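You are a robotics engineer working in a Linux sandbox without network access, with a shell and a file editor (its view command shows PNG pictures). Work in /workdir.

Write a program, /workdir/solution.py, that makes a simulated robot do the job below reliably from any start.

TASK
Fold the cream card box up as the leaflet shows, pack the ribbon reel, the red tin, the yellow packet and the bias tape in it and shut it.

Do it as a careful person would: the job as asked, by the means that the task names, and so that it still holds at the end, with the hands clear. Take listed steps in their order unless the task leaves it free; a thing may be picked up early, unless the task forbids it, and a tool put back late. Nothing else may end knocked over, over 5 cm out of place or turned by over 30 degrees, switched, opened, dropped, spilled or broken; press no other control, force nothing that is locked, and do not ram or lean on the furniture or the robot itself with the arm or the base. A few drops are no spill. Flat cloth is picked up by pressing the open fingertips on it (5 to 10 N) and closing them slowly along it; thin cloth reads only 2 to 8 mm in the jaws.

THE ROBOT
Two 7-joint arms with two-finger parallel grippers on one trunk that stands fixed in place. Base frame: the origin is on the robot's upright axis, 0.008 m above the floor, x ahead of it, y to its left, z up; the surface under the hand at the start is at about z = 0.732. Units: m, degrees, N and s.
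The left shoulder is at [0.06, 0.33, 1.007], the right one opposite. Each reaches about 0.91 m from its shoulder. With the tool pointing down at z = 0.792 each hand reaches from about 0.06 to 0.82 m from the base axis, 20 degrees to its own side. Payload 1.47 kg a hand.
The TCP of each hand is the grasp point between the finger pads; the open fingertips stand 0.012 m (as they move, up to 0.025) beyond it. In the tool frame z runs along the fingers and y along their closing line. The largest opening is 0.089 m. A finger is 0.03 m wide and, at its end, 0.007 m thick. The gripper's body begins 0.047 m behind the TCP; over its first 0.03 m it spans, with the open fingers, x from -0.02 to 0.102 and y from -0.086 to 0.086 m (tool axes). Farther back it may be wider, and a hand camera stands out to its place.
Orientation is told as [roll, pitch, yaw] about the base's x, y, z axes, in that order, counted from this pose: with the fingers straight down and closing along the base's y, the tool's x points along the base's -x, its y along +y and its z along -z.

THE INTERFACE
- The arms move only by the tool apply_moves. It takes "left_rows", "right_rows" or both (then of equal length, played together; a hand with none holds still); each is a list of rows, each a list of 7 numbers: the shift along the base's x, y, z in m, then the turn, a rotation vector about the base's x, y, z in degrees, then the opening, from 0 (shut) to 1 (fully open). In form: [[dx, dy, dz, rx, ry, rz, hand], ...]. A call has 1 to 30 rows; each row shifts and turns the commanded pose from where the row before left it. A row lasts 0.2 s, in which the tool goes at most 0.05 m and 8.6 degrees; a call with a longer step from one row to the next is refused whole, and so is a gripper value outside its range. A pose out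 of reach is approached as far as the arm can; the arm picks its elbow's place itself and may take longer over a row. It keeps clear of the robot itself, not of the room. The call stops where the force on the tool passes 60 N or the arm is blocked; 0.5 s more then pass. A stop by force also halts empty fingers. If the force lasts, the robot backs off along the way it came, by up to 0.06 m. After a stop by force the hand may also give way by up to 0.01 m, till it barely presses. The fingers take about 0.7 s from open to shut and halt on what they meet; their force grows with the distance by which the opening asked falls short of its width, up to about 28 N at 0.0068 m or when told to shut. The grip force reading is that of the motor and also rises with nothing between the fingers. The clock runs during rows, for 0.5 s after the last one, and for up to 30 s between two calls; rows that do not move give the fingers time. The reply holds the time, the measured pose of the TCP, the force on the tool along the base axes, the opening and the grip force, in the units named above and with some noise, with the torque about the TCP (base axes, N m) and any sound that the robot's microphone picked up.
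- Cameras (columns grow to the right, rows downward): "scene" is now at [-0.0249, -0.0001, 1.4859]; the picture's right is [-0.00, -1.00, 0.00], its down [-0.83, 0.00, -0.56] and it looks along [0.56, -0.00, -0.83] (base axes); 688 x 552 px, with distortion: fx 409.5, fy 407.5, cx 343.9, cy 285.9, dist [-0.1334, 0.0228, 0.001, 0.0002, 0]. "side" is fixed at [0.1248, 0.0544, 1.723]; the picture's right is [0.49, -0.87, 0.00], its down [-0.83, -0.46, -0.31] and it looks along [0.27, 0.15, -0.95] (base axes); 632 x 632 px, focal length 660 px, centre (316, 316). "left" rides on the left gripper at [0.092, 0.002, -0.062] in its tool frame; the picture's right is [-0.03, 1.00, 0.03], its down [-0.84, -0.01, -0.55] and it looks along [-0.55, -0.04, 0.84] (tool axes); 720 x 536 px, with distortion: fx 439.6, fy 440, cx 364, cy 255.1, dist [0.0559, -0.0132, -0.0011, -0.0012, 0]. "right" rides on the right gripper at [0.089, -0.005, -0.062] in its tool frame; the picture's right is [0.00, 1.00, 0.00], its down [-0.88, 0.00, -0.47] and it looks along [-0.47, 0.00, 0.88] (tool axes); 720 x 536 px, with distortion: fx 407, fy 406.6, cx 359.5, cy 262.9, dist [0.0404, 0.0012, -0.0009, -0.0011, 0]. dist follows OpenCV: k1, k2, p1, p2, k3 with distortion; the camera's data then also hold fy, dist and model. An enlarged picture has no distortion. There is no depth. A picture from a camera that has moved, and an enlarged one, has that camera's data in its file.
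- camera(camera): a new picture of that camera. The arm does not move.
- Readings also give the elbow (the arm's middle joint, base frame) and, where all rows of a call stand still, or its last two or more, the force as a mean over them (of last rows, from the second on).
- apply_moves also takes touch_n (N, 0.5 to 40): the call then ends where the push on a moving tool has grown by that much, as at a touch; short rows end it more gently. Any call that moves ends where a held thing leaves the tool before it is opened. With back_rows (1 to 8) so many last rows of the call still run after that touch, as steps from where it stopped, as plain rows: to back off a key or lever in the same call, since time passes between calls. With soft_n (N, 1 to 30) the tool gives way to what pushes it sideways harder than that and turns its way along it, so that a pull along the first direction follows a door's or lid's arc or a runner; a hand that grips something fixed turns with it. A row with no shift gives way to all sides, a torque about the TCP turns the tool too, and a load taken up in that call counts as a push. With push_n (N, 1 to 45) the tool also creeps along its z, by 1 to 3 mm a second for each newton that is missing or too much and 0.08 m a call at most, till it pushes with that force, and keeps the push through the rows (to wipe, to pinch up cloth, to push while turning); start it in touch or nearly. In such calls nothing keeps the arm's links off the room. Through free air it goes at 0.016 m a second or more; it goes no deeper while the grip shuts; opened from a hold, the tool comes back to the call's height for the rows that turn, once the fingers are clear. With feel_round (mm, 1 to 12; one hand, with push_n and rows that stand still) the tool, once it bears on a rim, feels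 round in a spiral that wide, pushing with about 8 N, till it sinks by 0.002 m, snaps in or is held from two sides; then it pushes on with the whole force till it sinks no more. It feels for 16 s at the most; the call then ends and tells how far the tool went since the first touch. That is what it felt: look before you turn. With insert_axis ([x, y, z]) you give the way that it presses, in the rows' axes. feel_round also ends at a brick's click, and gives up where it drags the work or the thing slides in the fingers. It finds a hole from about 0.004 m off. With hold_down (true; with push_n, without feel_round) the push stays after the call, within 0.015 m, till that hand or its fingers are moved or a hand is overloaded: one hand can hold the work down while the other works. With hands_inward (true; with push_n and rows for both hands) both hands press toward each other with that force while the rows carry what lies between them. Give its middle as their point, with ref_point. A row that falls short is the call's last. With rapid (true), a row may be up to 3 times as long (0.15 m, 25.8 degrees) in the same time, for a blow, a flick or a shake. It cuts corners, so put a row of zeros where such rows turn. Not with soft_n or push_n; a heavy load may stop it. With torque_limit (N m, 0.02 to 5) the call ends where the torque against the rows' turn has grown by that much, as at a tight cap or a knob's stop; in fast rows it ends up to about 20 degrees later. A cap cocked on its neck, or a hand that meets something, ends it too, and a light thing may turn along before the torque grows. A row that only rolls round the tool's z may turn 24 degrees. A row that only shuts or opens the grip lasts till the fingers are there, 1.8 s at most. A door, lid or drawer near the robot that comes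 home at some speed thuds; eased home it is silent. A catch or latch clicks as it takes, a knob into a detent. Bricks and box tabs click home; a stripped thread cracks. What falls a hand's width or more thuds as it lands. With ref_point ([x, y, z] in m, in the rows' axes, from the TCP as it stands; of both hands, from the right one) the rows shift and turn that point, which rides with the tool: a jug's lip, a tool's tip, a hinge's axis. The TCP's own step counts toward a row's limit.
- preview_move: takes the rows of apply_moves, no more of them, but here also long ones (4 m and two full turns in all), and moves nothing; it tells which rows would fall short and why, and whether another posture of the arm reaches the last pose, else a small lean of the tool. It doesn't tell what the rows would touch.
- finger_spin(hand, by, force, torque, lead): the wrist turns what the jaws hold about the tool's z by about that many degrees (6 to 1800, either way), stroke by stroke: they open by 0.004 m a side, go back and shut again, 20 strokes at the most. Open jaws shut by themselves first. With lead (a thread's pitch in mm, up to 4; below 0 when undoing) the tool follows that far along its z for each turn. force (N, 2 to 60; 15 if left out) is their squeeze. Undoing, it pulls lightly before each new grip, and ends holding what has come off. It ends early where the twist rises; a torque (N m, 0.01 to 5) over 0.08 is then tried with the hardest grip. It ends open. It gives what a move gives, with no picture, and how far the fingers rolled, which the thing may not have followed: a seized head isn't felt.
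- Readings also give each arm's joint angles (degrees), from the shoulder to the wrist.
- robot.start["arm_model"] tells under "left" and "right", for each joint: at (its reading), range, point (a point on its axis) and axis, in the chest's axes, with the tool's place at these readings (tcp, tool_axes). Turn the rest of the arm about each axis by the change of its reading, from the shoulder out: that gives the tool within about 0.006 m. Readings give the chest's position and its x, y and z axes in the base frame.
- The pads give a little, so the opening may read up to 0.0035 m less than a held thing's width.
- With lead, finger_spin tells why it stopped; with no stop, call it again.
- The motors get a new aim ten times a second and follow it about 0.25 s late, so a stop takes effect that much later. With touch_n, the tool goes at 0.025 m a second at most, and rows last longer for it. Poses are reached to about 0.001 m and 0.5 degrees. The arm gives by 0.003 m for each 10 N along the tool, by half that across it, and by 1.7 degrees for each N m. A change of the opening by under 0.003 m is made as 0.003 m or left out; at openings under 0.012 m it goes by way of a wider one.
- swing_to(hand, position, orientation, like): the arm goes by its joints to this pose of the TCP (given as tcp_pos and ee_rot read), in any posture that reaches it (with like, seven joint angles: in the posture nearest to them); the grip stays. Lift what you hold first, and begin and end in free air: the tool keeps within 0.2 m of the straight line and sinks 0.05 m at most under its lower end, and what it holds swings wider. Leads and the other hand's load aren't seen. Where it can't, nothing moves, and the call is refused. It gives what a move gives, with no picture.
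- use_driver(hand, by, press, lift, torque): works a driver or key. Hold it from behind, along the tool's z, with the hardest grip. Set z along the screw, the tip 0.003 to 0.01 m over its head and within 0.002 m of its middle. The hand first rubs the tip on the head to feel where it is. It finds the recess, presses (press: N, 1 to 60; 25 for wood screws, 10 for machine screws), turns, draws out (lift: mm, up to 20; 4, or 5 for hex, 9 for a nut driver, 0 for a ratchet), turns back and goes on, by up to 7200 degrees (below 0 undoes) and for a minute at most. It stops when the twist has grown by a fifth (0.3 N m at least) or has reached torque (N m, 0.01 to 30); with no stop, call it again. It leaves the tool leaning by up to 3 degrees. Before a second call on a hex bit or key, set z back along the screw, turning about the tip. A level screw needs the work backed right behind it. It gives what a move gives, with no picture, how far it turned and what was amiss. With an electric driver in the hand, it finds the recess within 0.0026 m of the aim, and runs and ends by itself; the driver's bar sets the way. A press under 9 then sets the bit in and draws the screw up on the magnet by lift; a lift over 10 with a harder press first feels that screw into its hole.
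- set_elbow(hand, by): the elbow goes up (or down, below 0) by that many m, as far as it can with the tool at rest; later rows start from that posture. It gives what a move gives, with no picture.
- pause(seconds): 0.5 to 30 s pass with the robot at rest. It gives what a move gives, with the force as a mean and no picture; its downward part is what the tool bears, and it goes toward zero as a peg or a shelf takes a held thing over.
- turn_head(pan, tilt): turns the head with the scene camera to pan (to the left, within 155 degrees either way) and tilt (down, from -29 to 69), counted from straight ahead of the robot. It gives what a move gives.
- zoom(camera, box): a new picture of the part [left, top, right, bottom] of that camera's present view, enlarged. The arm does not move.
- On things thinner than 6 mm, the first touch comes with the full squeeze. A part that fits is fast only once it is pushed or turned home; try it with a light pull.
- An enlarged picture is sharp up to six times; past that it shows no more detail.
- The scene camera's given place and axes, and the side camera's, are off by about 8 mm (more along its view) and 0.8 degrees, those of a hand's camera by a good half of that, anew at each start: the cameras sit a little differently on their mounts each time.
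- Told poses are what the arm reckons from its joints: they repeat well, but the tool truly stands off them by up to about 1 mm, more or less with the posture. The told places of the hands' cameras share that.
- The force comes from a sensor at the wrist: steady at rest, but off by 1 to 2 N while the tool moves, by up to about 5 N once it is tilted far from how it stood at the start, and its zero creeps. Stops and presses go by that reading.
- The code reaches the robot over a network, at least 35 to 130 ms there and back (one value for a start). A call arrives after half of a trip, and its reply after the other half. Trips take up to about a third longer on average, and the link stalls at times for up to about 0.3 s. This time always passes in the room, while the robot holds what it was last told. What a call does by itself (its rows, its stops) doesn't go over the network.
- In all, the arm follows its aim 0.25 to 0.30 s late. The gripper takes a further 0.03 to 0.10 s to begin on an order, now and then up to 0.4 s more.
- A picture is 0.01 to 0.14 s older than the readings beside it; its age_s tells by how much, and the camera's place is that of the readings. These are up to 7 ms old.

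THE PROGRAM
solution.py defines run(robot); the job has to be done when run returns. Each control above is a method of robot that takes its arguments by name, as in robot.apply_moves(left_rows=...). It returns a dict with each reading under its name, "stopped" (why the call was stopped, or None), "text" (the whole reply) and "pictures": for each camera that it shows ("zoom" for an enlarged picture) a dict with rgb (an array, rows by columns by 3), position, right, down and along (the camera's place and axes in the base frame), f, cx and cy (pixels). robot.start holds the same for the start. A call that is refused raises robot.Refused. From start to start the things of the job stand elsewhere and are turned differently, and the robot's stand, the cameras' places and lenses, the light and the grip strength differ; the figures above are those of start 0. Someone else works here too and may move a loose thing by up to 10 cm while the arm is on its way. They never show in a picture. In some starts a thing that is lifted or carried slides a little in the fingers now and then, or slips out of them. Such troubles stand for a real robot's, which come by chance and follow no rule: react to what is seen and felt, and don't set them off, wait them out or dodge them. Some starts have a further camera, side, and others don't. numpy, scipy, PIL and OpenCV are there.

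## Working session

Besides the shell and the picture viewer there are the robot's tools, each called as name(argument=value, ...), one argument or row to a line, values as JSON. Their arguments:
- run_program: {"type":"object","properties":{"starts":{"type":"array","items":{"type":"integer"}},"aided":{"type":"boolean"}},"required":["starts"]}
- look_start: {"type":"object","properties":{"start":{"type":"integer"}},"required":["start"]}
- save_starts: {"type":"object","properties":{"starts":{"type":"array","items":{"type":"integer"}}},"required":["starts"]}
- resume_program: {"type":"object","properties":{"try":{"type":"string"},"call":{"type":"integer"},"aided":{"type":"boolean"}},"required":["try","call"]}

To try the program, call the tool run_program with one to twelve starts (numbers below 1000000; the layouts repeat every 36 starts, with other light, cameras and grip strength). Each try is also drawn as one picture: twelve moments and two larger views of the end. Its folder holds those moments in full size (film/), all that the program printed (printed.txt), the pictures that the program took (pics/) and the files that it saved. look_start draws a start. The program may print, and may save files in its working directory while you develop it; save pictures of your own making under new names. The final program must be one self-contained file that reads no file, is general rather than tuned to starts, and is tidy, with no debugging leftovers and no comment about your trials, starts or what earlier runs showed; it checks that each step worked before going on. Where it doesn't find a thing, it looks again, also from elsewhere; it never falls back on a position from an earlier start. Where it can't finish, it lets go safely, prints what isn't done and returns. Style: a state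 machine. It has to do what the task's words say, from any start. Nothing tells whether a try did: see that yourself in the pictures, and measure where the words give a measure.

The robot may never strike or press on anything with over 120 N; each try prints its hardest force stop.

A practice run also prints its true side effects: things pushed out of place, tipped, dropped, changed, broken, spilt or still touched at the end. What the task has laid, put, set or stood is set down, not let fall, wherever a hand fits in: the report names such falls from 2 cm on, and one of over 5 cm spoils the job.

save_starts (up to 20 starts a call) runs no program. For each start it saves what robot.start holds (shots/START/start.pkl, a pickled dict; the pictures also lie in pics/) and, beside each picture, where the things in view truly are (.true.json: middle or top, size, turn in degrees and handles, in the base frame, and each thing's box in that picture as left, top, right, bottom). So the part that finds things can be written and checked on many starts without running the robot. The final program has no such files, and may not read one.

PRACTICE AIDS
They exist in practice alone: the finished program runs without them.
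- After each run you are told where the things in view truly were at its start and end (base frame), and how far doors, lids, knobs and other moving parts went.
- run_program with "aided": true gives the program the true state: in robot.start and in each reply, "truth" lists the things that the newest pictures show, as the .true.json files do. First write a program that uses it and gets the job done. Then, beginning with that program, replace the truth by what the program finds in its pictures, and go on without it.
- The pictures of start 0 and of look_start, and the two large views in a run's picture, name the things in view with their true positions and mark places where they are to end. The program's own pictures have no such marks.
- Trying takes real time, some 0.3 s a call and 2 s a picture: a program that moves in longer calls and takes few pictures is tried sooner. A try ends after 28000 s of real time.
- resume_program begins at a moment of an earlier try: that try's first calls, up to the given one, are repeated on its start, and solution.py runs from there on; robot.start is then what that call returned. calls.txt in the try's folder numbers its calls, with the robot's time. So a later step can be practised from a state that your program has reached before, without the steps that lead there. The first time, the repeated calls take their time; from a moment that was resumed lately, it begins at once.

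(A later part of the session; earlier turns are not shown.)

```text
truly, at the start (base frame, m): cream card box middle [0.485, 0.16, 0.75], turned -13.0 degrees; ribbon reel middle [0.304, -0.022, 0.758], turned 5.0 degrees; cream card box inside top [0.485, 0.162, 0.752], turned -13.0 degrees; red tin middle [0.402, -0.086, 0.758], turned -107.0 degrees; yellow packet middle [0.536, -0.078, 0.757], turned 168.0 degrees; bias tape middle [0.442, -0.169, 0.758], turned 171.0 degrees; cream card box left side middle [0.375, 0.186, 0.75], turned to -0.0 degrees (shut 90.0, open 0.0); cream card box front wall middle [0.46, 0.055, 0.75], turned to -0.0 degrees (shut 90.0, open 0.0); cream card box left front ear middle [0.35, 0.081, 0.75], turned to -0.0 degrees (shut 90.0, open 0.0); cream card box back wall middle [0.51, 0.265, 0.75], turned to -0.0 degrees (shut 90.0, open 0.0); cream card box left back ear middle [0.4, 0.291, 0.75], turned to 0.0 degrees (shut 90.0, open 0.0); cream card box wall top middle [0.453, 0.026, 0.75], turned to -0.0 degrees (shut 90.0, open 0.0); cream card box right side middle [0.595, 0.134, 0.75], turned to -0.0 degrees (shut 90.0, open 0.0); cream card box inner wall middle [0.446, -0.003, 0.75], turned to -0.0 degrees (shut 90.0, open 0.0); cream card box right front ear middle [0.57, 0.029, 0.75], turned to -0.0 degrees (shut 90.0, open 0.0); cream card box right back ear middle [0.62, 0.239, 0.75], turned to 0.0 degrees (shut 90.0, open 0.0)
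truly, at the end (base frame, m): cream card box middle [0.495, 0.043, 0.75], turned 20.0 degrees; ribbon reel middle [0.516, 0.084, 0.761], turned -21.0 degrees; cream card box inside top [0.495, 0.045, 0.752], turned 20.0 degrees; red tin middle [0.449, 0.066, 0.761], turned -88.0 degrees; yellow packet middle [0.54, 0.025, 0.76], turned 110.0 degrees; bias tape middle [0.467, 0.004, 0.761], turned 110.0 degrees
truly, parts that move: cream card box left side turns from 90 (shut) to 0 (open) degrees: -0 at the start, -0 to 145.9 on the way, 89.6 at the end; cream card box front wall turns from 90 (shut) to 0 (open) degrees: -0 at the start, -0 to 90.6 on the way, 89.5 at the end; cream card box left front ear turns from 90 (shut) to 0 (open) degrees: -0 at the start, -27 to 171.5 on the way, 89.6 at the end; cream card box back wall turns from 90 (shut) to 0 (open) degrees: -0 at the start, -0.1 to 90.5 on the way, 87.1 at the end; cream card box left back ear turns from 90 (shut) to 0 (open) degrees: 0 at the start, -27 to 172 on the way, 89.5 at the end; cream card box wall top turns from 90 (shut) to 0 (open) degrees: -0 at the start, -0 to 86 on the way, 83.1 at the end; cream card box right side turns from 90 (shut) to 0 (open) degrees: -0 at the start, -0 to 148.4 on the way, 89.7 at the end; cream card box inner wall turns from 90 (shut) to 0 (open) degrees: -0 at the start, -0 to 132.4 on the way, 96 at the end
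The box is folded, packed and shut.

start 1104: the program ran to its end; ended at 761 s after 362 calls; force stops 0; side effects: none; picture: runs/145_start1104/film.png
truly, at the start (base frame, m): cream card box middle [0.599, 0.17, 0.746], turned 14.0 degrees; ribbon reel middle [0.69, -0.125, 0.754], turned -166.0 degrees; cream card box inside top [0.598, 0.171, 0.747], turned 14.0 degrees; red tin middle [0.441, -0.14, 0.753], turned 10.0 degrees; yellow packet middle [0.577, -0.081, 0.752], turned -14.0 degrees; bias tape middle [0.555, -0.148, 0.753], turned -104.0 degrees; cream card box left back ear middle [0.463, 0.246, 0.746], turned to 0.0 degrees (shut 90.0, open 0.0); cream card box left side middle [0.489, 0.142, 0.746], turned to -0.0 degrees (shut 90.0, open 0.0); cream card box inner wall middle [0.641, 0.008, 0.746], turned to -0.0 degrees (shut 90.0, open 0.0); cream card box left front ear middle [0.516, 0.037, 0.746], turned to -0.0 degrees (shut 90.0, open 0.0); cream card box wall top middle [0.633, 0.036, 0.746], turned to -0.0 degrees (shut 90.0, open 0.0); cream card box left lid wing middle [0.446, 0.352, 0.746], turned to 0.0 degrees (shut 90.0, open 0.0); cream card box back wall middle [0.572, 0.275, 0.746], turned to -0.0 degrees (shut 90.0, open 0.0); cream card box front wall middle [0.626, 0.065, 0.746], turned to -0.0 degrees (shut 90.0, open 0.0); cream card box lid middle [0.546, 0.374, 0.746], turned to -0.0 degrees (shut 90.0, open 0.0); cream card box right back ear middle [0.681, 0.302, 0.746], turned to 0.0 degrees (shut 90.0, open 0.0)
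truly, at the end (base frame, m): cream card box middle [0.543, -0.009, 0.746], turned 15.0 degrees; ribbon reel middle [0.564, 0.031, 0.757], turned -166.0 degrees; cream card box inside top [0.543, -0.007, 0.747], turned 15.0 degrees; red tin middle [0.497, 0.019, 0.756], turned 25.0 degrees; yellow packet middle [0.586, -0.028, 0.755], turned -75.0 degrees; bias tape middle [0.512, -0.044, 0.756], turned -75.0 degrees
truly, parts that move: cream card box left back ear turns from 90 (shut) to 0 (open) degrees: 0 at the start, -40.3 to 171.1 on the way, 89.5 at the end; cream card box left side turns from 90 (shut) to 0 (open) degrees: -0 at the start, -0 to 149.8 on the way, 90.1 at the end; cream card box inner wall turns from 90 (shut) to 0 (open) degrees: -0 at the start, -0.1 to 132.6 on the way, 94.9 at the end; cream card box left front ear turns from 90 (shut) to 0 (open) degrees: -0 at the start, -40.4 to 171 on the way, 89.6 at the end; cream card box wall top turns from 90 (shut) to 0 (open) degrees: -0 at the start, -0.1 to 87.6 on the way, 84.3 at the end; cream card box left lid wing turns from 90 (shut) to 0 (open) degrees: 0 at the start, 0 to 153.3 on the way, 90.8 at the end; cream card box back wall turns from 90 (shut) to 0 (open) degrees: -0 at the start, -0.1 to 90.5 on the way, 87.1 at the end; cream card box front wall turns from 90 (shut) to 0 (open) degrees: -0 at the start, -0 to 90.6 on the way, 89.5 at the end
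The box is folded, packed and shut.

start 1105: the program ran to its end; ended at 805 s after 390 calls; force stops 0; side effects: none; picture: runs/145_start1105/film.png
truly, at the start (base frame, m): cream card box middle [0.482, 0.165, 0.732], turned 35.0 degrees; ribbon reel middle [0.433, -0.058, 0.74], turned -30.0 degrees; cream card box inside top [0.481, 0.167, 0.733], turned 35.0 degrees; red tin middle [0.654, -0.01, 0.74], turned 158.0 degrees; yellow packet middle [0.646, -0.14, 0.739], turned -105.0 degrees; bias tape middle [0.549, -0.07, 0.74], turned -50.0 degrees; cream card box back wall middle [0.419, 0.253, 0.732], turned to -0.0 degrees (shut 90.0, open 0.0); cream card box left side middle [0.39, 0.1, 0.732], turned to -0.0 degrees (shut 90.0, open 0.0); cream card box left back ear middle [0.328, 0.187, 0.732], turned to 0.0 degrees (shut 90.0, open 0.0); cream card box front wall middle [0.545, 0.077, 0.732], turned to -0.0 degrees (shut 90.0, open 0.0); cream card box right side middle [0.574, 0.231, 0.732], turned to -0.0 degrees (shut 90.0, open 0.0); cream card box left front ear middle [0.452, 0.012, 0.732], turned to -0.0 degrees (shut 90.0, open 0.0); cream card box right back ear middle [0.512, 0.318, 0.732], turned to 0.0 degrees (shut 90.0, open 0.0); cream card box lid middle [0.36, 0.337, 0.732], turned to -0.0 degrees (shut 90.0, open 0.0); cream card box wall top middle [0.562, 0.052, 0.732], turned to -0.0 degrees (shut 90.0, open 0.0); cream card box left lid wing middle [0.274, 0.281, 0.732], turned to 0.0 degrees (shut 90.0, open 0.0)
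truly, at the end (base frame, m): cream card box middle [0.481, 0.014, 0.732], turned 4.0 degrees; ribbon reel middle [0.51, 0.049, 0.743], turned -56.0 degrees; cream card box inside top [0.481, 0.016, 0.733], turned 4.0 degrees; red tin middle [0.444, 0.05, 0.743], turned 131.0 degrees; yellow packet middle [0.522, -0.014, 0.742], turned -86.0 degrees; bias tape middle [0.445, -0.016, 0.743], turned -85.0 degrees
truly, parts that move: cream card box back wall turns from 90 (shut) to 0 (open) degrees: -0 at the start, -0.1 to 90.5 on the way, 87.1 at the end; cream card box left side turns from 90 (shut) to 0 (open) degrees: -0 at the start, -0 to 151.3 on the way, 90.9 at the end; cream card box left back ear turns from 90 (shut) to 0 (open) degrees: 0 at the start, -46.3 to 172 on the way, 89.5 at the end; cream card box front wall turns from 90 (shut) to 0 (open) degrees: -0 at the start, -0 to 90.7 on the way, 89.5 at the end; cream card box right side turns from 90 (shut) to 0 (open) degrees: -0 at the start, -0 to 149.3 on the way, 90.5 at the end; cream card box left front ear turns from 90 (shut) to 0 (open) degrees: -0 at the start, -46.4 to 171.6 on the way, 89.6 at the end; cream card box right back ear turns from 90 (shut) to 0 (open) degrees: 0 at the start, -38 to 172 on the way, 89.5 at the end; cream card box lid turns from 90 (shut) to 0 (open) degrees: -0 at the start, -0 to 93.2 on the way, 93.2 at the end
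The box is folded, packed and shut.

start 1106: the program ran to its end; ended at 1305 s after 725 calls; force stops 0; side effects: none; picture: runs/145_start1106/film.png
truly, at the start (base frame, m): cream card box middle [0.54, 0.165, 0.741], turned -4.0 degrees; ribbon reel middle [0.541, -0.118, 0.75], turned 85.0 degrees; cream card box inside top [0.54, 0.166, 0.742], turned -4.0 degrees; red tin middle [0.773, -0.149, 0.749], turned 110.0 degrees; yellow packet middle [0.65, -0.126, 0.749], turned -8.0 degrees; bias tape middle [0.649, -0.03, 0.749], turned -177.0 degrees; cream card box left side middle [0.427, 0.173, 0.741], turned to -0.0 degrees (shut 90.0, open 0.0); cream card box left back ear middle [0.435, 0.28, 0.741], turned to 0.0 degrees (shut 90.0, open 0.0); cream card box left front ear middle [0.419, 0.065, 0.741], turned to -0.0 degrees (shut 90.0, open 0.0); cream card box back wall middle [0.548, 0.273, 0.741], turned to -0.0 degrees (shut 90.0, open 0.0); cream card box front wall middle [0.532, 0.057, 0.741], turned to -0.0 degrees (shut 90.0, open 0.0); cream card box wall top middle [0.53, 0.027, 0.741], turned to -0.0 degrees (shut 90.0, open 0.0); cream card box inner wall middle [0.528, -0.002, 0.741], turned to -0.0 degrees (shut 90.0, open 0.0); cream card box left lid wing middle [0.453, 0.386, 0.741], turned to 0.0 degrees (shut 90.0, open 0.0); cream card box right side middle [0.653, 0.157, 0.741], turned to -0.0 degrees (shut 90.0, open 0.0); cream card box lid middle [0.555, 0.375, 0.741], turned to 0.0 degrees (shut 90.0, open 0.0)
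truly, at the end (base frame, m): cream card box middle [0.492, 0.023, 0.741], turned 10.0 degrees; ribbon reel middle [0.519, 0.058, 0.753], turned 64.0 degrees; cream card box inside top [0.491, 0.024, 0.742], turned 10.0 degrees; red tin middle [0.454, 0.057, 0.752], turned 103.0 degrees; yellow packet middle [0.534, -0.002, 0.752], turned -81.0 degrees; bias tape middle [0.583, -0.204, 0.749], turned 78.0 degrees; cream card box wall top middle [0.505, -0.055, 0.794], turned to 82.7 degrees (shut 90.0, open 0.0); cream card box right front ear middle [0.561, -0.045, 0.767], turned to 89.6 degrees (shut 90.0, open 0.0); cream card box front wall middle [0.506, -0.058, 0.768], turned to 89.5 degrees (shut 90.0, open 0.0); cream card box inner wall middle [0.504, -0.051, 0.769], turned to 96.5 degrees (shut 90.0, open 0.0); cream card box left front ear middle [0.449, -0.064, 0.767], turned to 89.6 degrees (shut 90.0, open 0.0); cream card box lid flap middle [0.456, 0.226, 0.921], turned to 47.6 degrees (shut 90.0, open 0.0); cream card box right side middle [0.577, 0.037, 0.768], turned to 90.3 degrees (shut 90.0, open 0.0); cream card box left side middle [0.406, 0.008, 0.768], turned to 90.0 degrees (shut 90.0, open 0.0); cream card box left lid wing middle [0.385, 0.159, 0.852], turned to 90.6 degrees (shut 90.0, open 0.0); cream card box lid middle [0.463, 0.187, 0.837], turned to 14.2 degrees (shut 90.0, open 0.0)
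truly, parts that move: cream card box left side turns from 90 (shut) to 0 (open) degrees: -0 at the start, -0 to 146.6 on the way, 90 at the end; cream card box left back ear turns from 90 (shut) to 0 (open) degrees: 0 at the start, -27.9 to 172 on the way, 90.8 at the end; cream card box left front ear turns from 90 (shut) to 0 (open) degrees: -0 at the start, -27.9 to 171.3 on the way, 89.6 at the end; cream card box back wall turns from 90 (shut) to 0 (open) degrees: -0 at the start, -0.1 to 40.4 on the way, 40.1 at the end; cream card box front wall turns from 90 (shut) to 0 (open) degrees: -0 at the start, -0 to 90.6 on the way, 89.5 at the end; cream card box wall top turns from 90 (shut) to 0 (open) degrees: -0 at the start, -0.3 to 85.7 on the way, 82.7 at the end; cream card box inner wall turns from 90 (shut) to 0 (open) degrees: -0 at the start, -0 to 131.8 on the way, 96.5 at the end; cream card box left lid wing turns from 90 (shut) to 0 (open) degrees: 0 at the start, 0 to 152.6 on the way, 90.6 at the end
Setback in laying the blank within reach: the bias tape cannot be seen from close by.
Setback in laying the blank within reach: the bias tape cannot be seen from close by.
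Setback in packing the items: the yellow packet is not in the fingers.
Setback in packing the items: the fingers met something beside the bias tape.
Setback in packing the items: the bias tape cannot be seen from close by.
Setback in packing the items: the fingers met something beside the bias tape.
Setback in packing the items: the fingers met something beside the bias tape.
Setback in packing the items: the fingers met something beside the bias tape.
Setback in packing the items: the bias tape cannot be seen from close by.
Setback in packing the items: the fingers met something beside the bias tape.
Setback in packing the items: the fingers met something beside the bias tape.
Not done: packing the items; shutting the lid.

start 1107: the program ran to its end; ended at 800 s after 373 calls; force stops 0; side effects: none; picture: runs/145_start1107/film.png
truly, at the start (base frame, m): cream card box middle [0.526, 0.139, 0.747], turned -79.0 degrees; ribbon reel middle [0.297, -0.032, 0.756], turned -136.0 degrees; cream card box inside top [0.527, 0.139, 0.749], turned -79.0 degrees; red tin middle [0.526, -0.181, 0.755], turned 161.0 degrees; yellow packet middle [0.474, -0.099, 0.755], turned -106.0 degrees; bias tape middle [0.375, -0.055, 0.755], turned -168.0 degrees; cream card box left front ear middle [0.398, 0.229, 0.747], turned to -0.0 degrees (shut 90.0, open 0.0); cream card box left side middle [0.504, 0.25, 0.747], turned to -0.0 degrees (shut 90.0, open 0.0); cream card box front wall middle [0.42, 0.118, 0.747], turned to -0.0 degrees (shut 90.0, open 0.0); cream card box wall top middle [0.39, 0.112, 0.747], turned to -0.0 degrees (shut 90.0, open 0.0); cream card box inner wall middle [0.361, 0.106, 0.747], turned to -0.0 degrees (shut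 90.0, open 0.0); cream card box left back ear middle [0.609, 0.27, 0.747], turned to 0.0 degrees (shut 90.0, open 0.0); cream card box back wall middle [0.632, 0.16, 0.747], turned to -0.0 degrees (shut 90.0, open 0.0); cream card box right front ear middle [0.442, 0.007, 0.747], turned to -0.0 degrees (shut 90.0, open 0.0); cream card box right side middle [0.548, 0.028, 0.747], turned to -0.0 degrees (shut 90.0, open 0.0); cream card box right back ear middle [0.653, 0.049, 0.747], turned to 0.0 degrees (shut 90.0, open 0.0)
truly, at the end (base frame, m): cream card box middle [0.521, -0.026, 0.747], turned 6.0 degrees; ribbon reel middle [0.547, 0.009, 0.759], turned -175.0 degrees; cream card box inside top [0.521, -0.024, 0.749], turned 6.0 degrees; red tin middle [0.482, 0.009, 0.758], turned 152.0 degrees; yellow packet middle [0.561, -0.054, 0.758], turned -84.0 degrees; bias tape middle [0.484, -0.056, 0.758], turned 96.0 degrees
truly, parts that move: cream card box left front ear turns from 90 (shut) to 0 (open) degrees: -0 at the start, -42.3 to 172 on the way, 89.6 at the end; cream card box left side turns from 90 (shut) to 0 (open) degrees: -0 at the start, -0.1 to 150.2 on the way, 90 at the end; cream card box front wall turns from 90 (shut) to 0 (open) degrees: -0 at the start, -0 to 90.6 on the way, 89.5 at the end; cream card box wall top turns from 90 (shut) to 0 (open) degrees: -0 at the start, -0 to 85 on the way, 81.4 at the end; cream card box inner wall turns from 90 (shut) to 0 (open) degrees: -0 at the start, -0 to 130.2 on the way, 97.7 at the end; cream card box left back ear turns from 90 (shut) to 0 (open) degrees: 0 at the start, -42.2 to 172 on the way, 89.5 at the end; cream card box back wall turns from 90 (shut) to 0 (open) degrees: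 -0 at the start, -0.1 to 90.5 on the way, 87.1 at the end; cream card box right front ear turns from 90 (shut) to 0 (open) degrees: -0 at the start, -31.3 to 172 on the way, 89.6 at the end
The box is folded, packed and shut.
```

View /workdir/runs/145_start1101/film.png

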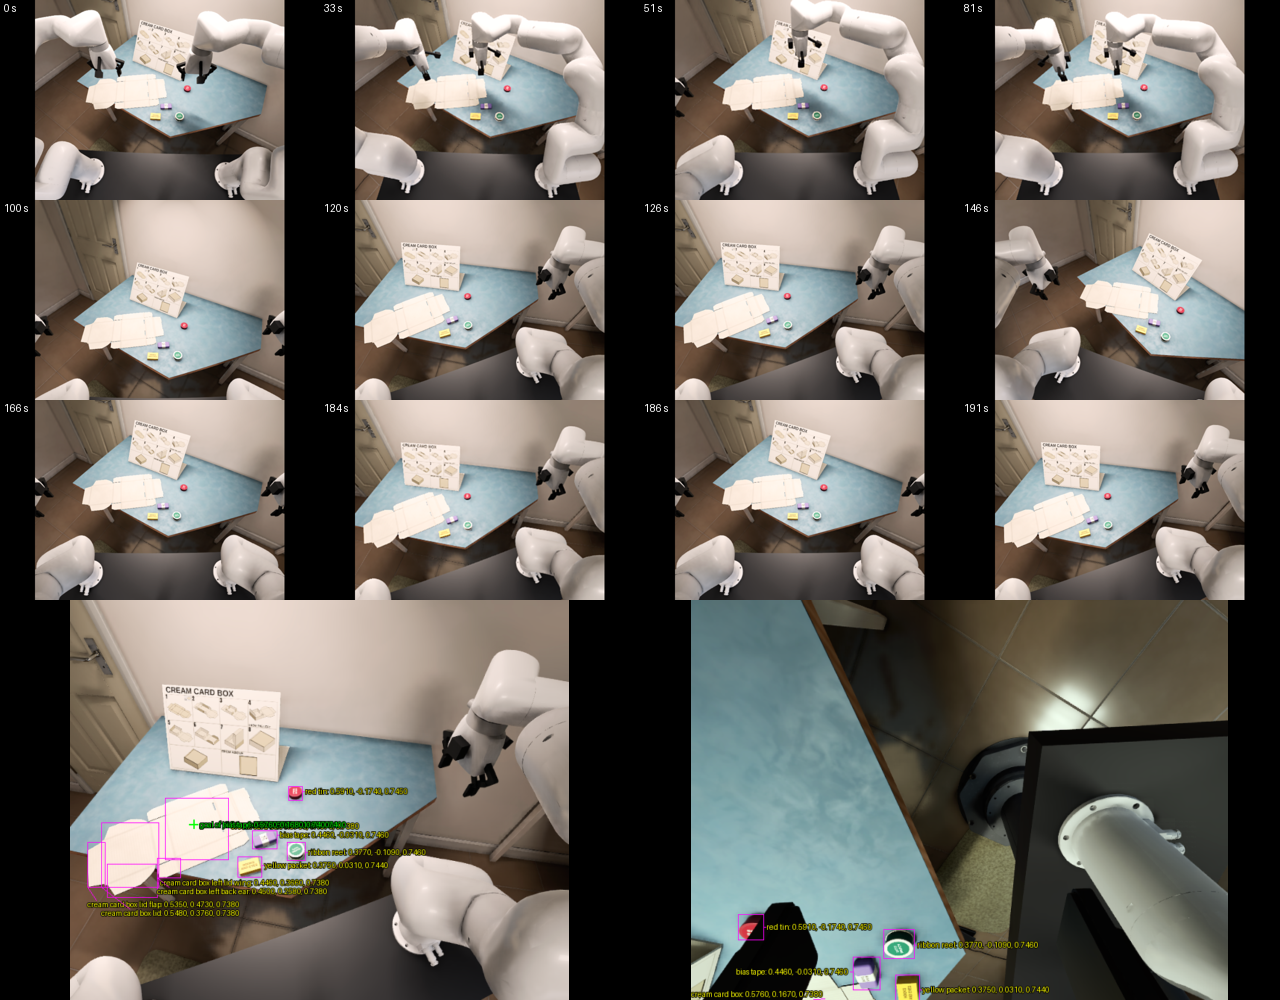

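View /workdir/runs/145_start1106/film.png

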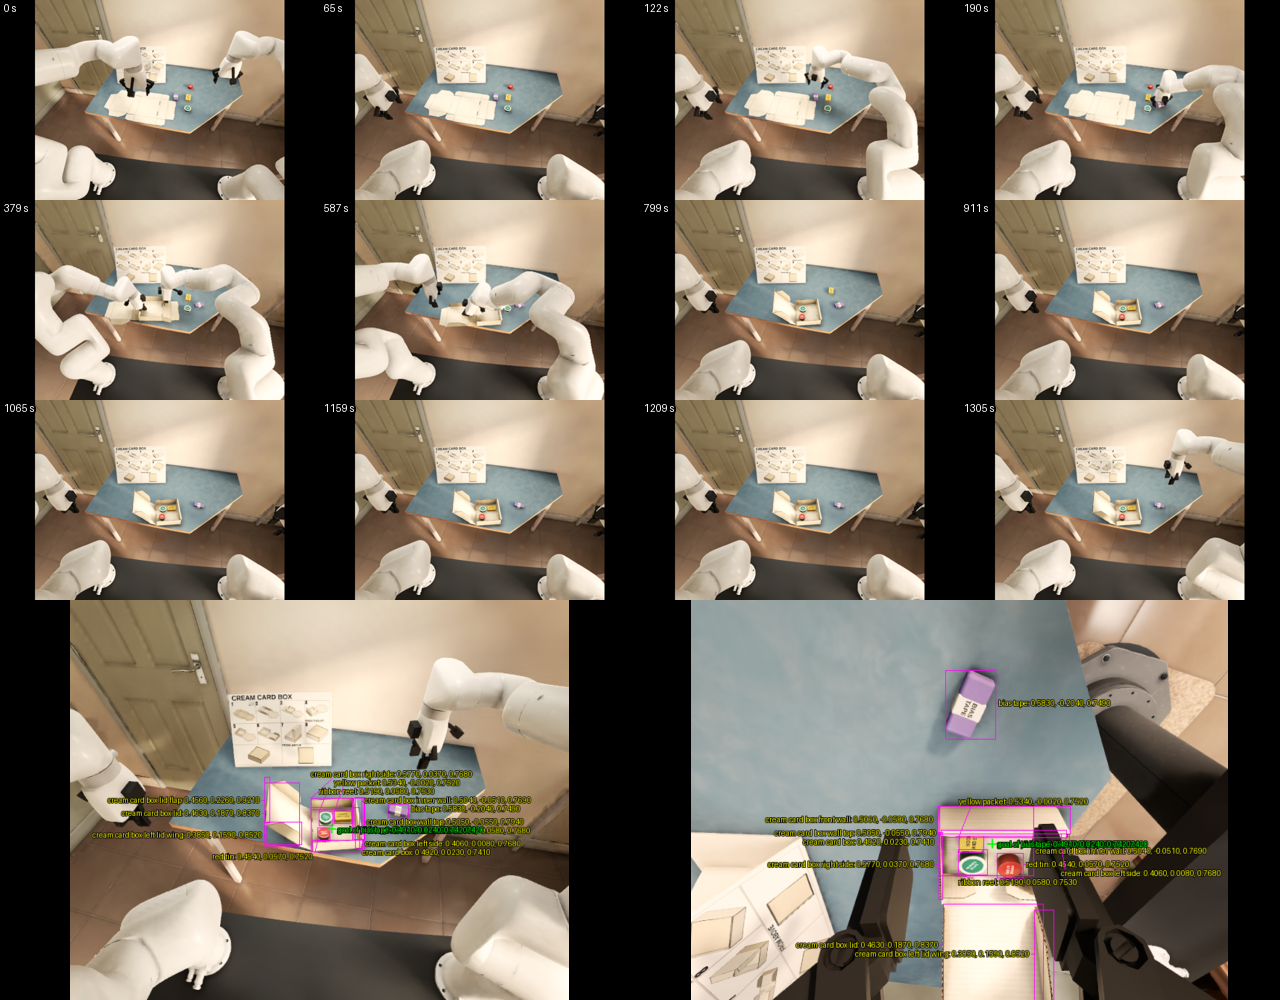

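```bash
cd /workdir && wc -l src/* && ls dev && ls runs/145_start1101 runs/145_start1101/pics | head -80 && cat build.sh
```

```text
  142 src/a_model.py
  316 src/b_vision.py
  235 src/c_arms.py
  125 src/d_plan.py
  166 src/e_eyes.py
  696 src/f_job.py
 1680 total
c2.py
clear.py
e1.py
e10.py
e11.py
e12.py
e13.py
e14.py
e15.py
e16.py
e17.py
e18.py
e19.py
e2.py
e20.py
e21.py
e22.py
e23.py
e24.py
e25.py
e26.py
e27.py
e28.py
e3.py
e4.py
e5.py
e6.py
e7.py
e8.py
e9.py
ed.py
ends.py
fing.py
fitk.py
front.py
geo.py
ld.py
leaf.py
leafmove.py
lib0.py
maps.pkl
misplace.py
mkmaps.py
peek.py
r2.py
rect.py
setb.py
show.py
showi.py
slide.py
snap.py
t1.py
tcal.py
tcol.py
tfold.py
thold.py
tint.py
tint2.py
titems.py
tleaf.py
tlid.py
tloc.py
tloc2.py
tmap.py
tnear.py
top.py
tpark.py
tplan.py
tpry.py
trace.py
tv.py
runs/145_start1101:
calls.txt
film
film.png
pics
printed.txt
solution.py

runs/145_start1101/pics:
000_left.json
000_left.png
000_right.json
000_right.png
000_scene.json
000_scene.png
000_side.json
000_side.png
004_scene.json
004_scene.png
005_zoom.json
005_zoom.png
016_right.json
016_right.png
020_left.json
020_left.png
023_left.json
023_left.png
025_scene.json
025_scene.png
027_scene.json
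027_scene.png
029_scene.json
029_scene.png
031_scene.json
031_scene.png
038_scene.json
038_scene.png
039_zoom.json
039_zoom.png
050_right.json
050_right.png
053_left.json
053_left.png
056_left.json
056_left.png
058_scene.json
058_scene.png
060_scene.json
060_scene.png
066_right.json
066_right.png
071_scene.json
071_scene.png
073_scene.json
073_scene.png
075_scene.json
075_scene.png
077_scene.json
077_scene.png
079_scene.json
079_scene.png
084_scene.json
084_scene.png
089_right.json
089_right.png
093_scene.json
093_scene.png
095_scene.json
095_scene.png
097_scene.json
097_scene.png
099_scene.json
099_scene.png
101_scene.json
101_scene.png
106_scene.json
106_scene.png
110_right.json
110_right.png
115_scene.json
#!/bin/bash
# build.sh [final] | build.sh [resume "RUN:CALL RUN:CALL ..."] [extra python]
cd /workdir; cat src/*.py > solution.py
[ "$1" = final ] && exit
cat dev/trace.py >> solution.py
if [ "$1" = resume ]; then python3 -c "
import pickle
R=[]
for a in '$2'.split():
    r,c=a.split(':'); R.append({**pickle.load(open(f'runs/{r}/D.pkl','rb'))['states'][int(c)],'n':int(c)})
print('RESUME=',repr(R))" >> solution.py; shift 2; fi
echo "$1" >> solution.py; python3 -c "import solution"
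```

```bash
cd /workdir && cat src/a_model.py src/b_vision.py
```

```text
"""Fold the cream card box, pack the four notions in it and shut it.

Units are mm, degrees and N.  Places on the box are given in its own frame: the
origin lies on the table under the middle of its floor, v points to the lid, u
to the far side wall and w up.  The job itself is the state machine in Job.
"""
import contextlib
import itertools
import re
from collections import Counter, namedtuple
from enum import Enum

import cv2
import numpy as np
from scipy import ndimage
from scipy.optimize import least_squares
from scipy.spatial.transform import Rotation

LEFT, RIGHT, SCENE = "left", "right", "scene"
HANDS = (LEFT, RIGHT)
OTHER = {LEFT: RIGHT, RIGHT: LEFT}
UP = np.array([0.0, 0.0, 1.0])


class Setback(Exception):
    """A step did not work and may be tried again."""


# ---------------------------------------------------------------- geometry

def cos(angle):
    return np.cos(np.radians(angle))


def sin(angle):
    return np.sin(np.radians(angle))


def wrap(angle, period=360):
    return (angle + period / 2) % period - period / 2


def heading(angle):
    return np.array([cos(angle), sin(angle), 0.0])


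def bearing(vector):
    return np.degrees(np.arctan2(vector[..., 1], vector[..., 0]))


def span(vector):
    """Level length of one or many vectors."""
    return np.hypot(vector[..., 0], vector[..., 1])


def at_most(vector, length):
    return vector * length / max(np.linalg.norm(vector), length)


def turn(axis, angle):
    return Rotation.from_rotvec(np.radians(angle) * np.asarray(axis, float)).as_matrix()


class Frame(namedtuple("Frame", "x y z yaw")):
    """A level frame, told in the robot's base frame."""

    def vector(self, local):
        return np.asarray(local, float) @ turn(UP, self.yaw).T

    def point(self, local):
        return self.vector(local) + self[:3]

    def local(self, point):
        return (np.asarray(point, float) - self[:3]) @ turn(UP, self.yaw)

    def nudged(self, step):
        """Moved by a step along x, along y and round, the last in mm at 115 mm from the origin."""
        return Frame(self.x + step[0], self.y + step[1], self.z, self.yaw + step[2] / 2)

    def toward(self, other, share):
        return Frame(*(np.array(self) + share * (np.array(other) - self)))


# ---------------------------------------------------------------- the blank

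CARD = 3.0
FAR, NEAR = 1, -1
BACK, FRONT = 1, -1

Panel = namedtuple("Panel", "parent hinge outward outline")


def cut_blank():
    """The panels of the flat blank, each hinged to its parent."""
    def across(parent, hinge, *half):
        outline = list(half) + [(-u, v) for u, v in reversed(half)]
        return Panel(parent, (0, hinge), 90 * np.sign(hinge), outline)

    panels = {
        "floor": across(None, 0, (86.5, -81.5), (86.5, 81.6)),
        "front": across("floor", -81.5, (87.9, -81.5), (87.9, -134.7)),
        "rim": across("front", -134.7, (83.6, -134.7), (83.3, -141.4)),
        "inner": across("rim", -141.4, (83.3, -141.4), (80.8, -192.2), (65, -192.2),
                        (61.5, -195.4), (33.5, -195.4), (30, -192.2)),
        "back": across("floor", 81.6, (86.5, 81.6), (86.5, 134.5)),
        "lid": across("back", 134.5, (82.2, 134.5), (82.2, 287.7)),
        "flap": across("lid", 287.7, (77.4, 287.7), (65.2, 332.7)),
    }
    side = np.array([(86.5, -78.2), (139.7, -78.2), (139.7, 78.2), (86.5, 78.2)])
    ear = np.array([(90.4, 78.2), (137.7, 78.2), (137.7, 118.3), (128.3, 138.1), (90.4, 138.1)])
    wing = np.array([(82.2, 141.4), (91.5, 143.3), (101.5, 150.3), (110, 159.8), (119, 174),
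                     (127.2, 190.7), (127.2, 263.2), (82.2, 281.3)])
    for su in (FAR, NEAR):
        panels["side", su] = Panel("floor", (86.5 * su, 0), 90 - 90 * su, side * (su, 1))
        panels["wing", su] = Panel("lid", (82.2 * su, 0), 90 - 90 * su, wing * (su, 1))
        for sv in (BACK, FRONT):
            panels["ear", su, sv] = Panel(("side", su), (0, 78.2 * sv), 90 * sv, ear * (su, sv))
    return panels


PANELS = cut_blank()


def folded_outline(name, folds):
    """A panel's mid-plane outline in the box frame, given the angles of the creases."""
    points = np.array([(u, v, CARD / 2) for u, v in PANELS[name].outline])
    while name is not None:
        panel = PANELS[name]
        hinge = np.array([*panel.hinge, CARD / 2])
        crease = turn(heading(panel.outward - 90), folds.get(name, 0))
        points = hinge + (points - hinge) @ crease.T
        name = panel.parent
    return points


def along_outline(outline):
    """Points every 4 mm along an outline, clear of its corners, and its direction at each."""
    samples = []
    for corner, edge in zip(outline, np.roll(outline, -1, 0) - outline):
        length = np.linalg.norm(edge)
        samples += [(corner + edge * along / length, edge / length) for along in np.arange(4, length - 3, 4)]
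    return np.swapaxes(samples, 0, 1)


# ---------------------------------------------------------------- vision

TABLE_Z, TABLE_BLUE = 732.0, 0.3
REEL, TIN, PACKET, TAPE = "ribbon reel", "red tin", "yellow packet", "bias tape"
ROUND = (REEL, TIN)
USUAL_SIZE = {REEL: (51, 51), TIN: (45, 45), PACKET: (57, 37), TAPE: (69, 34)}
PRINT_GAP = {REEL: 4, TIN: 12, PACKET: 12, TAPE: 40}
ITEM_HEIGHT = 18.0
REEL_LABEL = 0.75


class Item(namedtuple("Item", "name centre length width yaw")):
    @property
    def whole(self):
        """Whether the size seen is that of the whole item."""
        return np.allclose((self.length, self.width), USUAL_SIZE[self.name], rtol=0.1, atol=7)

    def distance(self, points):
        local = abs(Frame(*self.centre, self.yaw).local(points))
        if self.name in ROUND:
            return span(local) - self.length / 2
        return np.maximum(local[..., 0] - self.length / 2, local[..., 1] - self.width / 2)


class Grid:
    """A level raster: rows run along the base's x, columns along its y."""

    def __init__(self, centre, radius, cell):
        self.corner, self.cell = np.asarray(centre[:2], float) - radius, cell
        self.shape = (int(2 * radius / cell) + 1,) * 2
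        self.xy = self.corner + cell * np.moveaxis(np.indices(self.shape), 0, -1)

    def points(self, z):
        return np.dstack([self.xy, np.full(self.shape, z)])

    def fill(self, polygons):
        mask = np.zeros(self.shape, np.uint8)
        for polygon in polygons:
            cells = (polygon[:, :2] - self.corner) / self.cell
            cv2.fillPoly(mask, [np.round(cells[:, ::-1]).astype(np.int32)], 1)
        return mask > 0

    def hull(self, mask):
        return cv2.convexHull(self.xy[mask].astype(np.float32))[:, 0]

    def distance(self, mask):
        """Distance from the marked cells, negative inside them."""
        if not mask.any():
            return np.full(self.shape, 1000.0)
        return self.cell * (ndimage.distance_transform_edt(~mask) - ndimage.distance_transform_edt(mask))

    def read(self, values, points):
        cells = (np.asarray(points)[..., :2] - self.corner) / self.cell
        return ndimage.map_coordinates(values, np.moveaxis(cells, -1, 0), order=1, mode="nearest")


WORKSPACE = Grid((650, 50), 750, 5)


class Camera:
    """What is learnt about one camera: its mounting error and how it renders colours."""

    def __init__(self, slack):
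        self.slack = slack * np.array([8, 8, 8, 0.8, 0.8, 0.8])
        self.mount = np.zeros(6)
        self.white = None
        self.table_blue = None


class View:
    """A picture that can be read at points of the base frame."""

    def __init__(self, camera, picture):
        self.camera, self.picture = camera, picture
        self.rgb = cv2.GaussianBlur(picture["rgb"].astype(np.float32), (0, 0), 0.8) + 10
        self.axes = np.array([picture["right"], picture["down"], picture["along"]], float)

    @property
    def eye(self):
        return 1000 * np.asarray(self.picture["position"]) + self.camera.mount[:3] @ self.axes

    def project(self, points):
        picture = self.picture
        rays = (points - self.eye) @ (turn(self.camera.mount[3:], 1) @ self.axes).T
        x, y = np.moveaxis(rays[..., :2] / np.maximum(rays[..., 2:], 1), -1, 0)
        if picture.get("dist") is not None:
            k1, k2, p1, p2, k3 = picture["dist"]
            x, y = np.clip(x, -3, 3), np.clip(y, -3, 3)
            r2 = np.minimum(x * x + y * y, 2)
            k = 1 + k1 * r2 + k2 * r2 ** 2 + k3 * r2 ** 3
            x, y = (x * k + 2 * p1 * x * y + p2 * (r2 + 2 * x * x),
                    y * k + 2 * p2 * x * y + p1 * (r2 + 2 * y * y))
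        return np.stack([picture["f"] * x + picture["cx"],
                         picture.get("fy", picture["f"]) * y + picture["cy"]], -1)

    def shows(self, centre, radius):
        pixels = self.project(np.array([centre + radius * heading(a) for a in range(0, 360, 30)]))
        return (pixels > 0).all() and (pixels < self.rgb.shape[1::-1]).all()

    def colours(self, pixels):
        """Colours at a 2-D array of pixels; almost black outside the picture."""
        return cv2.remap(self.rgb, np.clip(pixels, -9, 9999).astype(np.float32), None,
                         cv2.INTER_LINEAR, borderValue=(1, 1, 1))

    def learn_colours(self, card, table):
        """Of these cells of the workspace, the brightest are card and the somewhat bluer ones table."""
        rgb = self.colours(self.project(WORKSPACE.points(TABLE_Z)))
        card, table = (rgb[cells & (rgb.max(-1) > 50)] for cells in (card, table))
        if len(card) < 200:
            raise Setback("the blank is not in view")
        white = np.median(card[card[:, 0] >= np.percentile(card[:, 0], 80)], axis=0)
        blue = np.log(table[:, 2] / table[:, 0] * white[0] / white[2])
        self.camera.white = white
        self.camera.table_blue = np.percentile(np.r_[TABLE_BLUE, blue[abs(blue - TABLE_BLUE) < 0.18]], 70)

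    def tints(self, pixels):
        """Brightness, and red and blue against green, all relative to the card."""
        rgb = self.colours(pixels) / self.camera.white
        return rgb.mean(-1), np.log(rgb[..., 0] / rgb[..., 1]), np.log(rgb[..., 2] / rgb[..., 1])

    def card_and_table(self, pixels):
        light, red, blue = self.tints(pixels)
        glare = light * self.camera.white.mean() > 240
        table = (blue - red > 0.45 * self.camera.table_blue) & (light > 0.13) & ~glare
        return ~table & (light > 0.4) & (blue - red > -0.3) & (abs(red) < 0.2), table

    def likeness(self, name, pixels):
        """How strongly an item's colour shows; card and table score about nought."""
        light, red, blue = self.tints(pixels)
        return (light > 0.12) * np.clip({
            REEL: -red - np.maximum(blue, 0.3 * red),
            TIN: red - 0.5 * abs(blue),
            PACKET: -blue - abs(red),
            TAPE: np.minimum(2 * red + blue, 3 * (blue - red)),
        }[name], 0, 0.9)

    def faces(self, box, folds):
        """The panels' outlines in the box frame, each on its face toward the camera."""
        eye, faces = box.local(self.eye), []
        for name in PANELS:
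            points = folded_outline(name, folds)
            normal = np.cross(points, np.roll(points, -1, 0)).sum(0)
            normal *= np.sign(normal @ (eye - points[0])) / np.linalg.norm(normal)
            faces.append(points + normal * CARD / 2)
        return faces

    def silhouette(self, box, folds):
        """Points of the box that lie on its silhouette, and the outward normals in the picture."""
        faces = self.faces(box, folds)
        mask = np.zeros(self.rgb.shape[:2], np.uint8)
        for face in faces:
            cv2.fillPoly(mask, [np.round(self.project(box.point(face))).astype(np.int32)], 1)
        points, tangents = np.concatenate([along_outline(face) for face in faces[1:]], axis=1)
        mask = cv2.morphologyEx(mask, cv2.MORPH_CLOSE, np.ones((9, 9), np.uint8))
        pixels = self.project(box.point(points))
        normals = (self.project(box.point(points + tangents)) - pixels) @ [[0, 1], [-1, 0]]
        normals /= np.linalg.norm(normals, axis=1, keepdims=True) + 1e-9
        before, after = (ndimage.map_coordinates(mask, (pixels + k * normals).T[::-1], order=0, cval=9)
                         .astype(int) for k in (-3, 3))
        keep = before + after == 1
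        return points[keep], (normals * (before - after)[:, None])[keep]

    def match(self, box, folds, reach):
        """Pair silhouette points with the nearest end of the card within reach pixels.

        Raised panels may be shaded, so only their hue tells them from the table.
        Flat ones are bright, but may overhang it.
        """
        points, normals = self.silhouette(box, folds)
        if not len(points):
            return Match(self, points, normals, normals, 0.0)
        pixels = self.project(box.point(points))
        steps = np.arange(-reach - 8.0, reach + 9.0)
        lines = pixels[:, None] + steps[:, None] * normals[:, None]
        card, table = self.card_and_table(lines)
        light, red, blue = self.tints(lines)
        flat = abs(points[:, 2:] - CARD) < 0.3
        hue = np.clip((red - blue) / self.camera.table_blue, -1, 0)
        drop = -np.gradient(0.2 * hue + flat * light, axis=1)
        ends = np.where(flat, np.roll(card, 3, 1) & np.roll(~card, -7, 1),
                        np.roll(~table, 3, 1) & np.roll(table, -3, 1))
        edge = (drop > 0.02) & (drop == ndimage.maximum_filter1d(drop, 9, axis=1)) & ends & (abs(steps) <= reach)
        rows = np.flatnonzero(edge.any(1))
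        best = np.where(edge, abs(steps), np.inf).argmin(1)[rows]
        a, b, c = (drop[rows, best + k] for k in (-1, 0, 1))
        offset = steps[best] + 0.5 * (a - c) / (a - 2 * b + c - 1e-6)
        found = pixels[rows] + offset[:, None] * normals[rows]
        return Match(self, points[rows], normals[rows], found, len(rows) / len(points))


class Match(namedtuple("Match", "view points normals found share")):
    def misfit(self, box):
        """Misfit in pixels; high points count less, as the creases' angles are inexact."""
        miss = ((self.view.project(box.point(self.points)) - self.found) * self.normals).sum(1)
        return miss / (1 + self.points[:, 2] / 25)


def search_box(view, guess, folds, distance, angle):
    """Rough place of the box, within a distance and an angle of the guess."""
    field, patch = Grid(guess, 380 + distance, 5), Grid(guess, 380, 5)
    card, table = view.card_and_table(view.project(field.points(guess.z)))
    seen = card.astype(np.float32) - table
    eye, results = view.eye, []
    outlines = [folded_outline(name, folds) for name in PANELS]
    for yaw in guess.yaw + np.arange(-angle, angle + 1, 3):
        rays = [guess._replace(yaw=yaw).point(outline) - eye for outline in outlines]
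        inside = patch.fill([eye + ray * (guess.z - eye[2]) / ray[:, 2:] for ray in rays]).astype(np.float32)
        template = 3 * inside - 2 * cv2.dilate(inside, np.ones((9, 9), np.uint8))
        _, score, _, (column, row) = cv2.minMaxLoc(cv2.matchTemplate(seen, template, cv2.TM_CCORR))
        results.append((score, Frame(*(field.xy[row, column] + 380), guess.z, yaw)))
    return max(results)[1]


Sighting = namedtuple("Sighting", "box match doubt")


def fit_box(view, box, folds):
    """Refine the box's place by its silhouette; the doubt is in mm."""
    def misfit(step):
        return np.concatenate([match.misfit(box.nudged(step)), step / 50])

    for reach in (24, 12, 6, 4):
        match = view.match(box, folds, reach)
        if not match.share:
            return Sighting(box, match, np.inf)
        result = least_squares(misfit, np.zeros(3), loss="cauchy", f_scale=reach / 4)
        box = box.nudged(result.x)
    return Sighting(box, match, 3 / (np.linalg.svd(result.jac, compute_uv=False)[-1] + 1e-6))


def sight_box(view, guess, folds, distance, angle):
    """Fit the box where it is thought to be, unless a search finds a much better match."""
    near = fit_box(view, guess, folds)
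    far = fit_box(view, search_box(view, guess, folds, distance, angle), folds)
    better = far.match.share > 1.15 * near.match.share and len(far.match.points) > len(near.match.points)
    return far if better or near.doubt > 3 else near


def measure_fold(view, box, folds, name):
    """A raised panel's angle, by the flutes in its cut top edge; nought if they do not show."""
    flutes = np.sqrt(abs(cv2.cornerMinEigenVal(np.log(view.rgb[..., 0]), 5)))
    angles, scores = np.arange(30, 126), []
    for angle in angles:
        points, _ = along_outline(folded_outline(name, {**folds, name: angle}))
        pixels = view.project(box.point(points[points[:, 2] > 0.9 * points[:, 2].max()]))
        scores.append(np.percentile(ndimage.map_coordinates(flutes, pixels.T[::-1], order=1), 35))
    scores = ndimage.gaussian_filter1d(scores, 1)
    return angles[scores.argmax()] if scores.max() > 0.03 else 0


def calibrate(matches, box):
    """Solve for the flat blank's place and the cameras' mounting errors together."""
    cameras = list(dict.fromkeys(match.view.camera for match in matches))

    def misfit(values):
        for camera, mount in zip(cameras, values[3:].reshape(-1, 6)):
            camera.mount = mount * camera.slack
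        return np.concatenate([match.misfit(box.nudged(values)) / 3 for match in matches]
                              + [values[:3] / 100, values[3:]])

    result = least_squares(misfit, np.zeros(3 + 6 * len(cameras)))
    return box.nudged(result.x), 3 * np.sqrt(np.mean(misfit(result.x) ** 2))


def find_item(view, name, z, grid, allowed):
    """The footprint of an item that rests at height z, found by its colour, or None."""
    score = view.likeness(name, view.project(grid.points(z + ITEM_HEIGHT))) * allowed
    smooth = ndimage.gaussian_filter(score, 5 / grid.cell)
    peak = np.unravel_index(smooth.argmax(), smooth.shape)
    mask = ndimage.binary_opening(score > np.clip(0.4 * smooth[peak], 0.15, 0.35))
    groups, _ = ndimage.label(grid.distance(mask) <= PRINT_GAP[name] / 2)
    patches, _ = ndimage.label(mask & (groups == groups[peak]))
    areas = np.bincount(patches.ravel(), patches.ravel() > 0)
    mask = areas[patches] > (0 if name in ROUND else 0.2 * areas.max())
    if smooth[peak] < 0.16 or not 150 < mask.sum() * grid.cell ** 2 < 6000:
        return None
    shape, eye = grid.hull(mask), view.eye
    if name in ROUND:
        # Only the far and lateral edges are those of the top: the near one may be the side's.
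        sight = Frame(*eye[:2], z, bearing(shape.mean(0) - eye[:2]))
        along, across, _ = sight.local(np.c_[shape, np.full(len(shape), z)]).T
        centre = sight.point((along.max() - np.ptp(across) / 2, across.min() + np.ptp(across) / 2, 0))
        diameter = (np.ptp(across) + grid.cell) / (REEL_LABEL if name == REEL else 1)
        return Item(name, centre, diameter, diameter, 0)
    foot = eye[:2] + (shape - eye[:2]) * (eye[2] - z - 2) / (eye[2] - z - ITEM_HEIGHT)
    area, shape = cv2.intersectConvexConvex(shape, foot.astype(np.float32))
    if area <= 0:
        return None
    centre, size, yaw = cv2.minAreaRect(shape)
    width, length = np.sort(size) + grid.cell
    return Item(name, np.array([*centre, z]), length, width, yaw + 90 * (size[1] > size[0]))


def distance_from_blank(box):
    return WORKSPACE.distance(WORKSPACE.fill([box.point(folded_outline(name, {})) for name in PANELS]))


def map_table(view, box):
    """For each cell of the workspace, how far it lies inside the free table top, and how far from the leaflet."""
    pixels = view.project(WORKSPACE.points(box.z))
    card, table = view.card_and_table(pixels)
    light, red, blue = view.tints(pixels)
    from_blank = distance_from_blank(box)
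    beside = table & (from_blank > 10) & (from_blank < 40)
    if not beside.any():
        raise Setback("no table shows round the blank")
    table &= np.hypot(red - np.median(red[beside]), blue - np.median(blue[beside])) < 0.13
    table &= light < 1.5 * np.median(light[beside])
    labels, _ = ndimage.label(ndimage.binary_opening(table | (from_blank < 10), iterations=2))
    top = WORKSPACE.fill([WORKSPACE.hull((labels == labels.flat[from_blank.argmin()]) & table)])
    leaflet = ndimage.binary_closing(card & (from_blank > 12), iterations=2)
    leaflet = ndimage.binary_propagation(ndimage.binary_erosion(leaflet, iterations=9),
                                         mask=ndimage.binary_opening(leaflet, iterations=2))
    return WORKSPACE.distance(~top | leaflet), WORKSPACE.distance(ndimage.binary_opening(leaflet & top, iterations=3))
```

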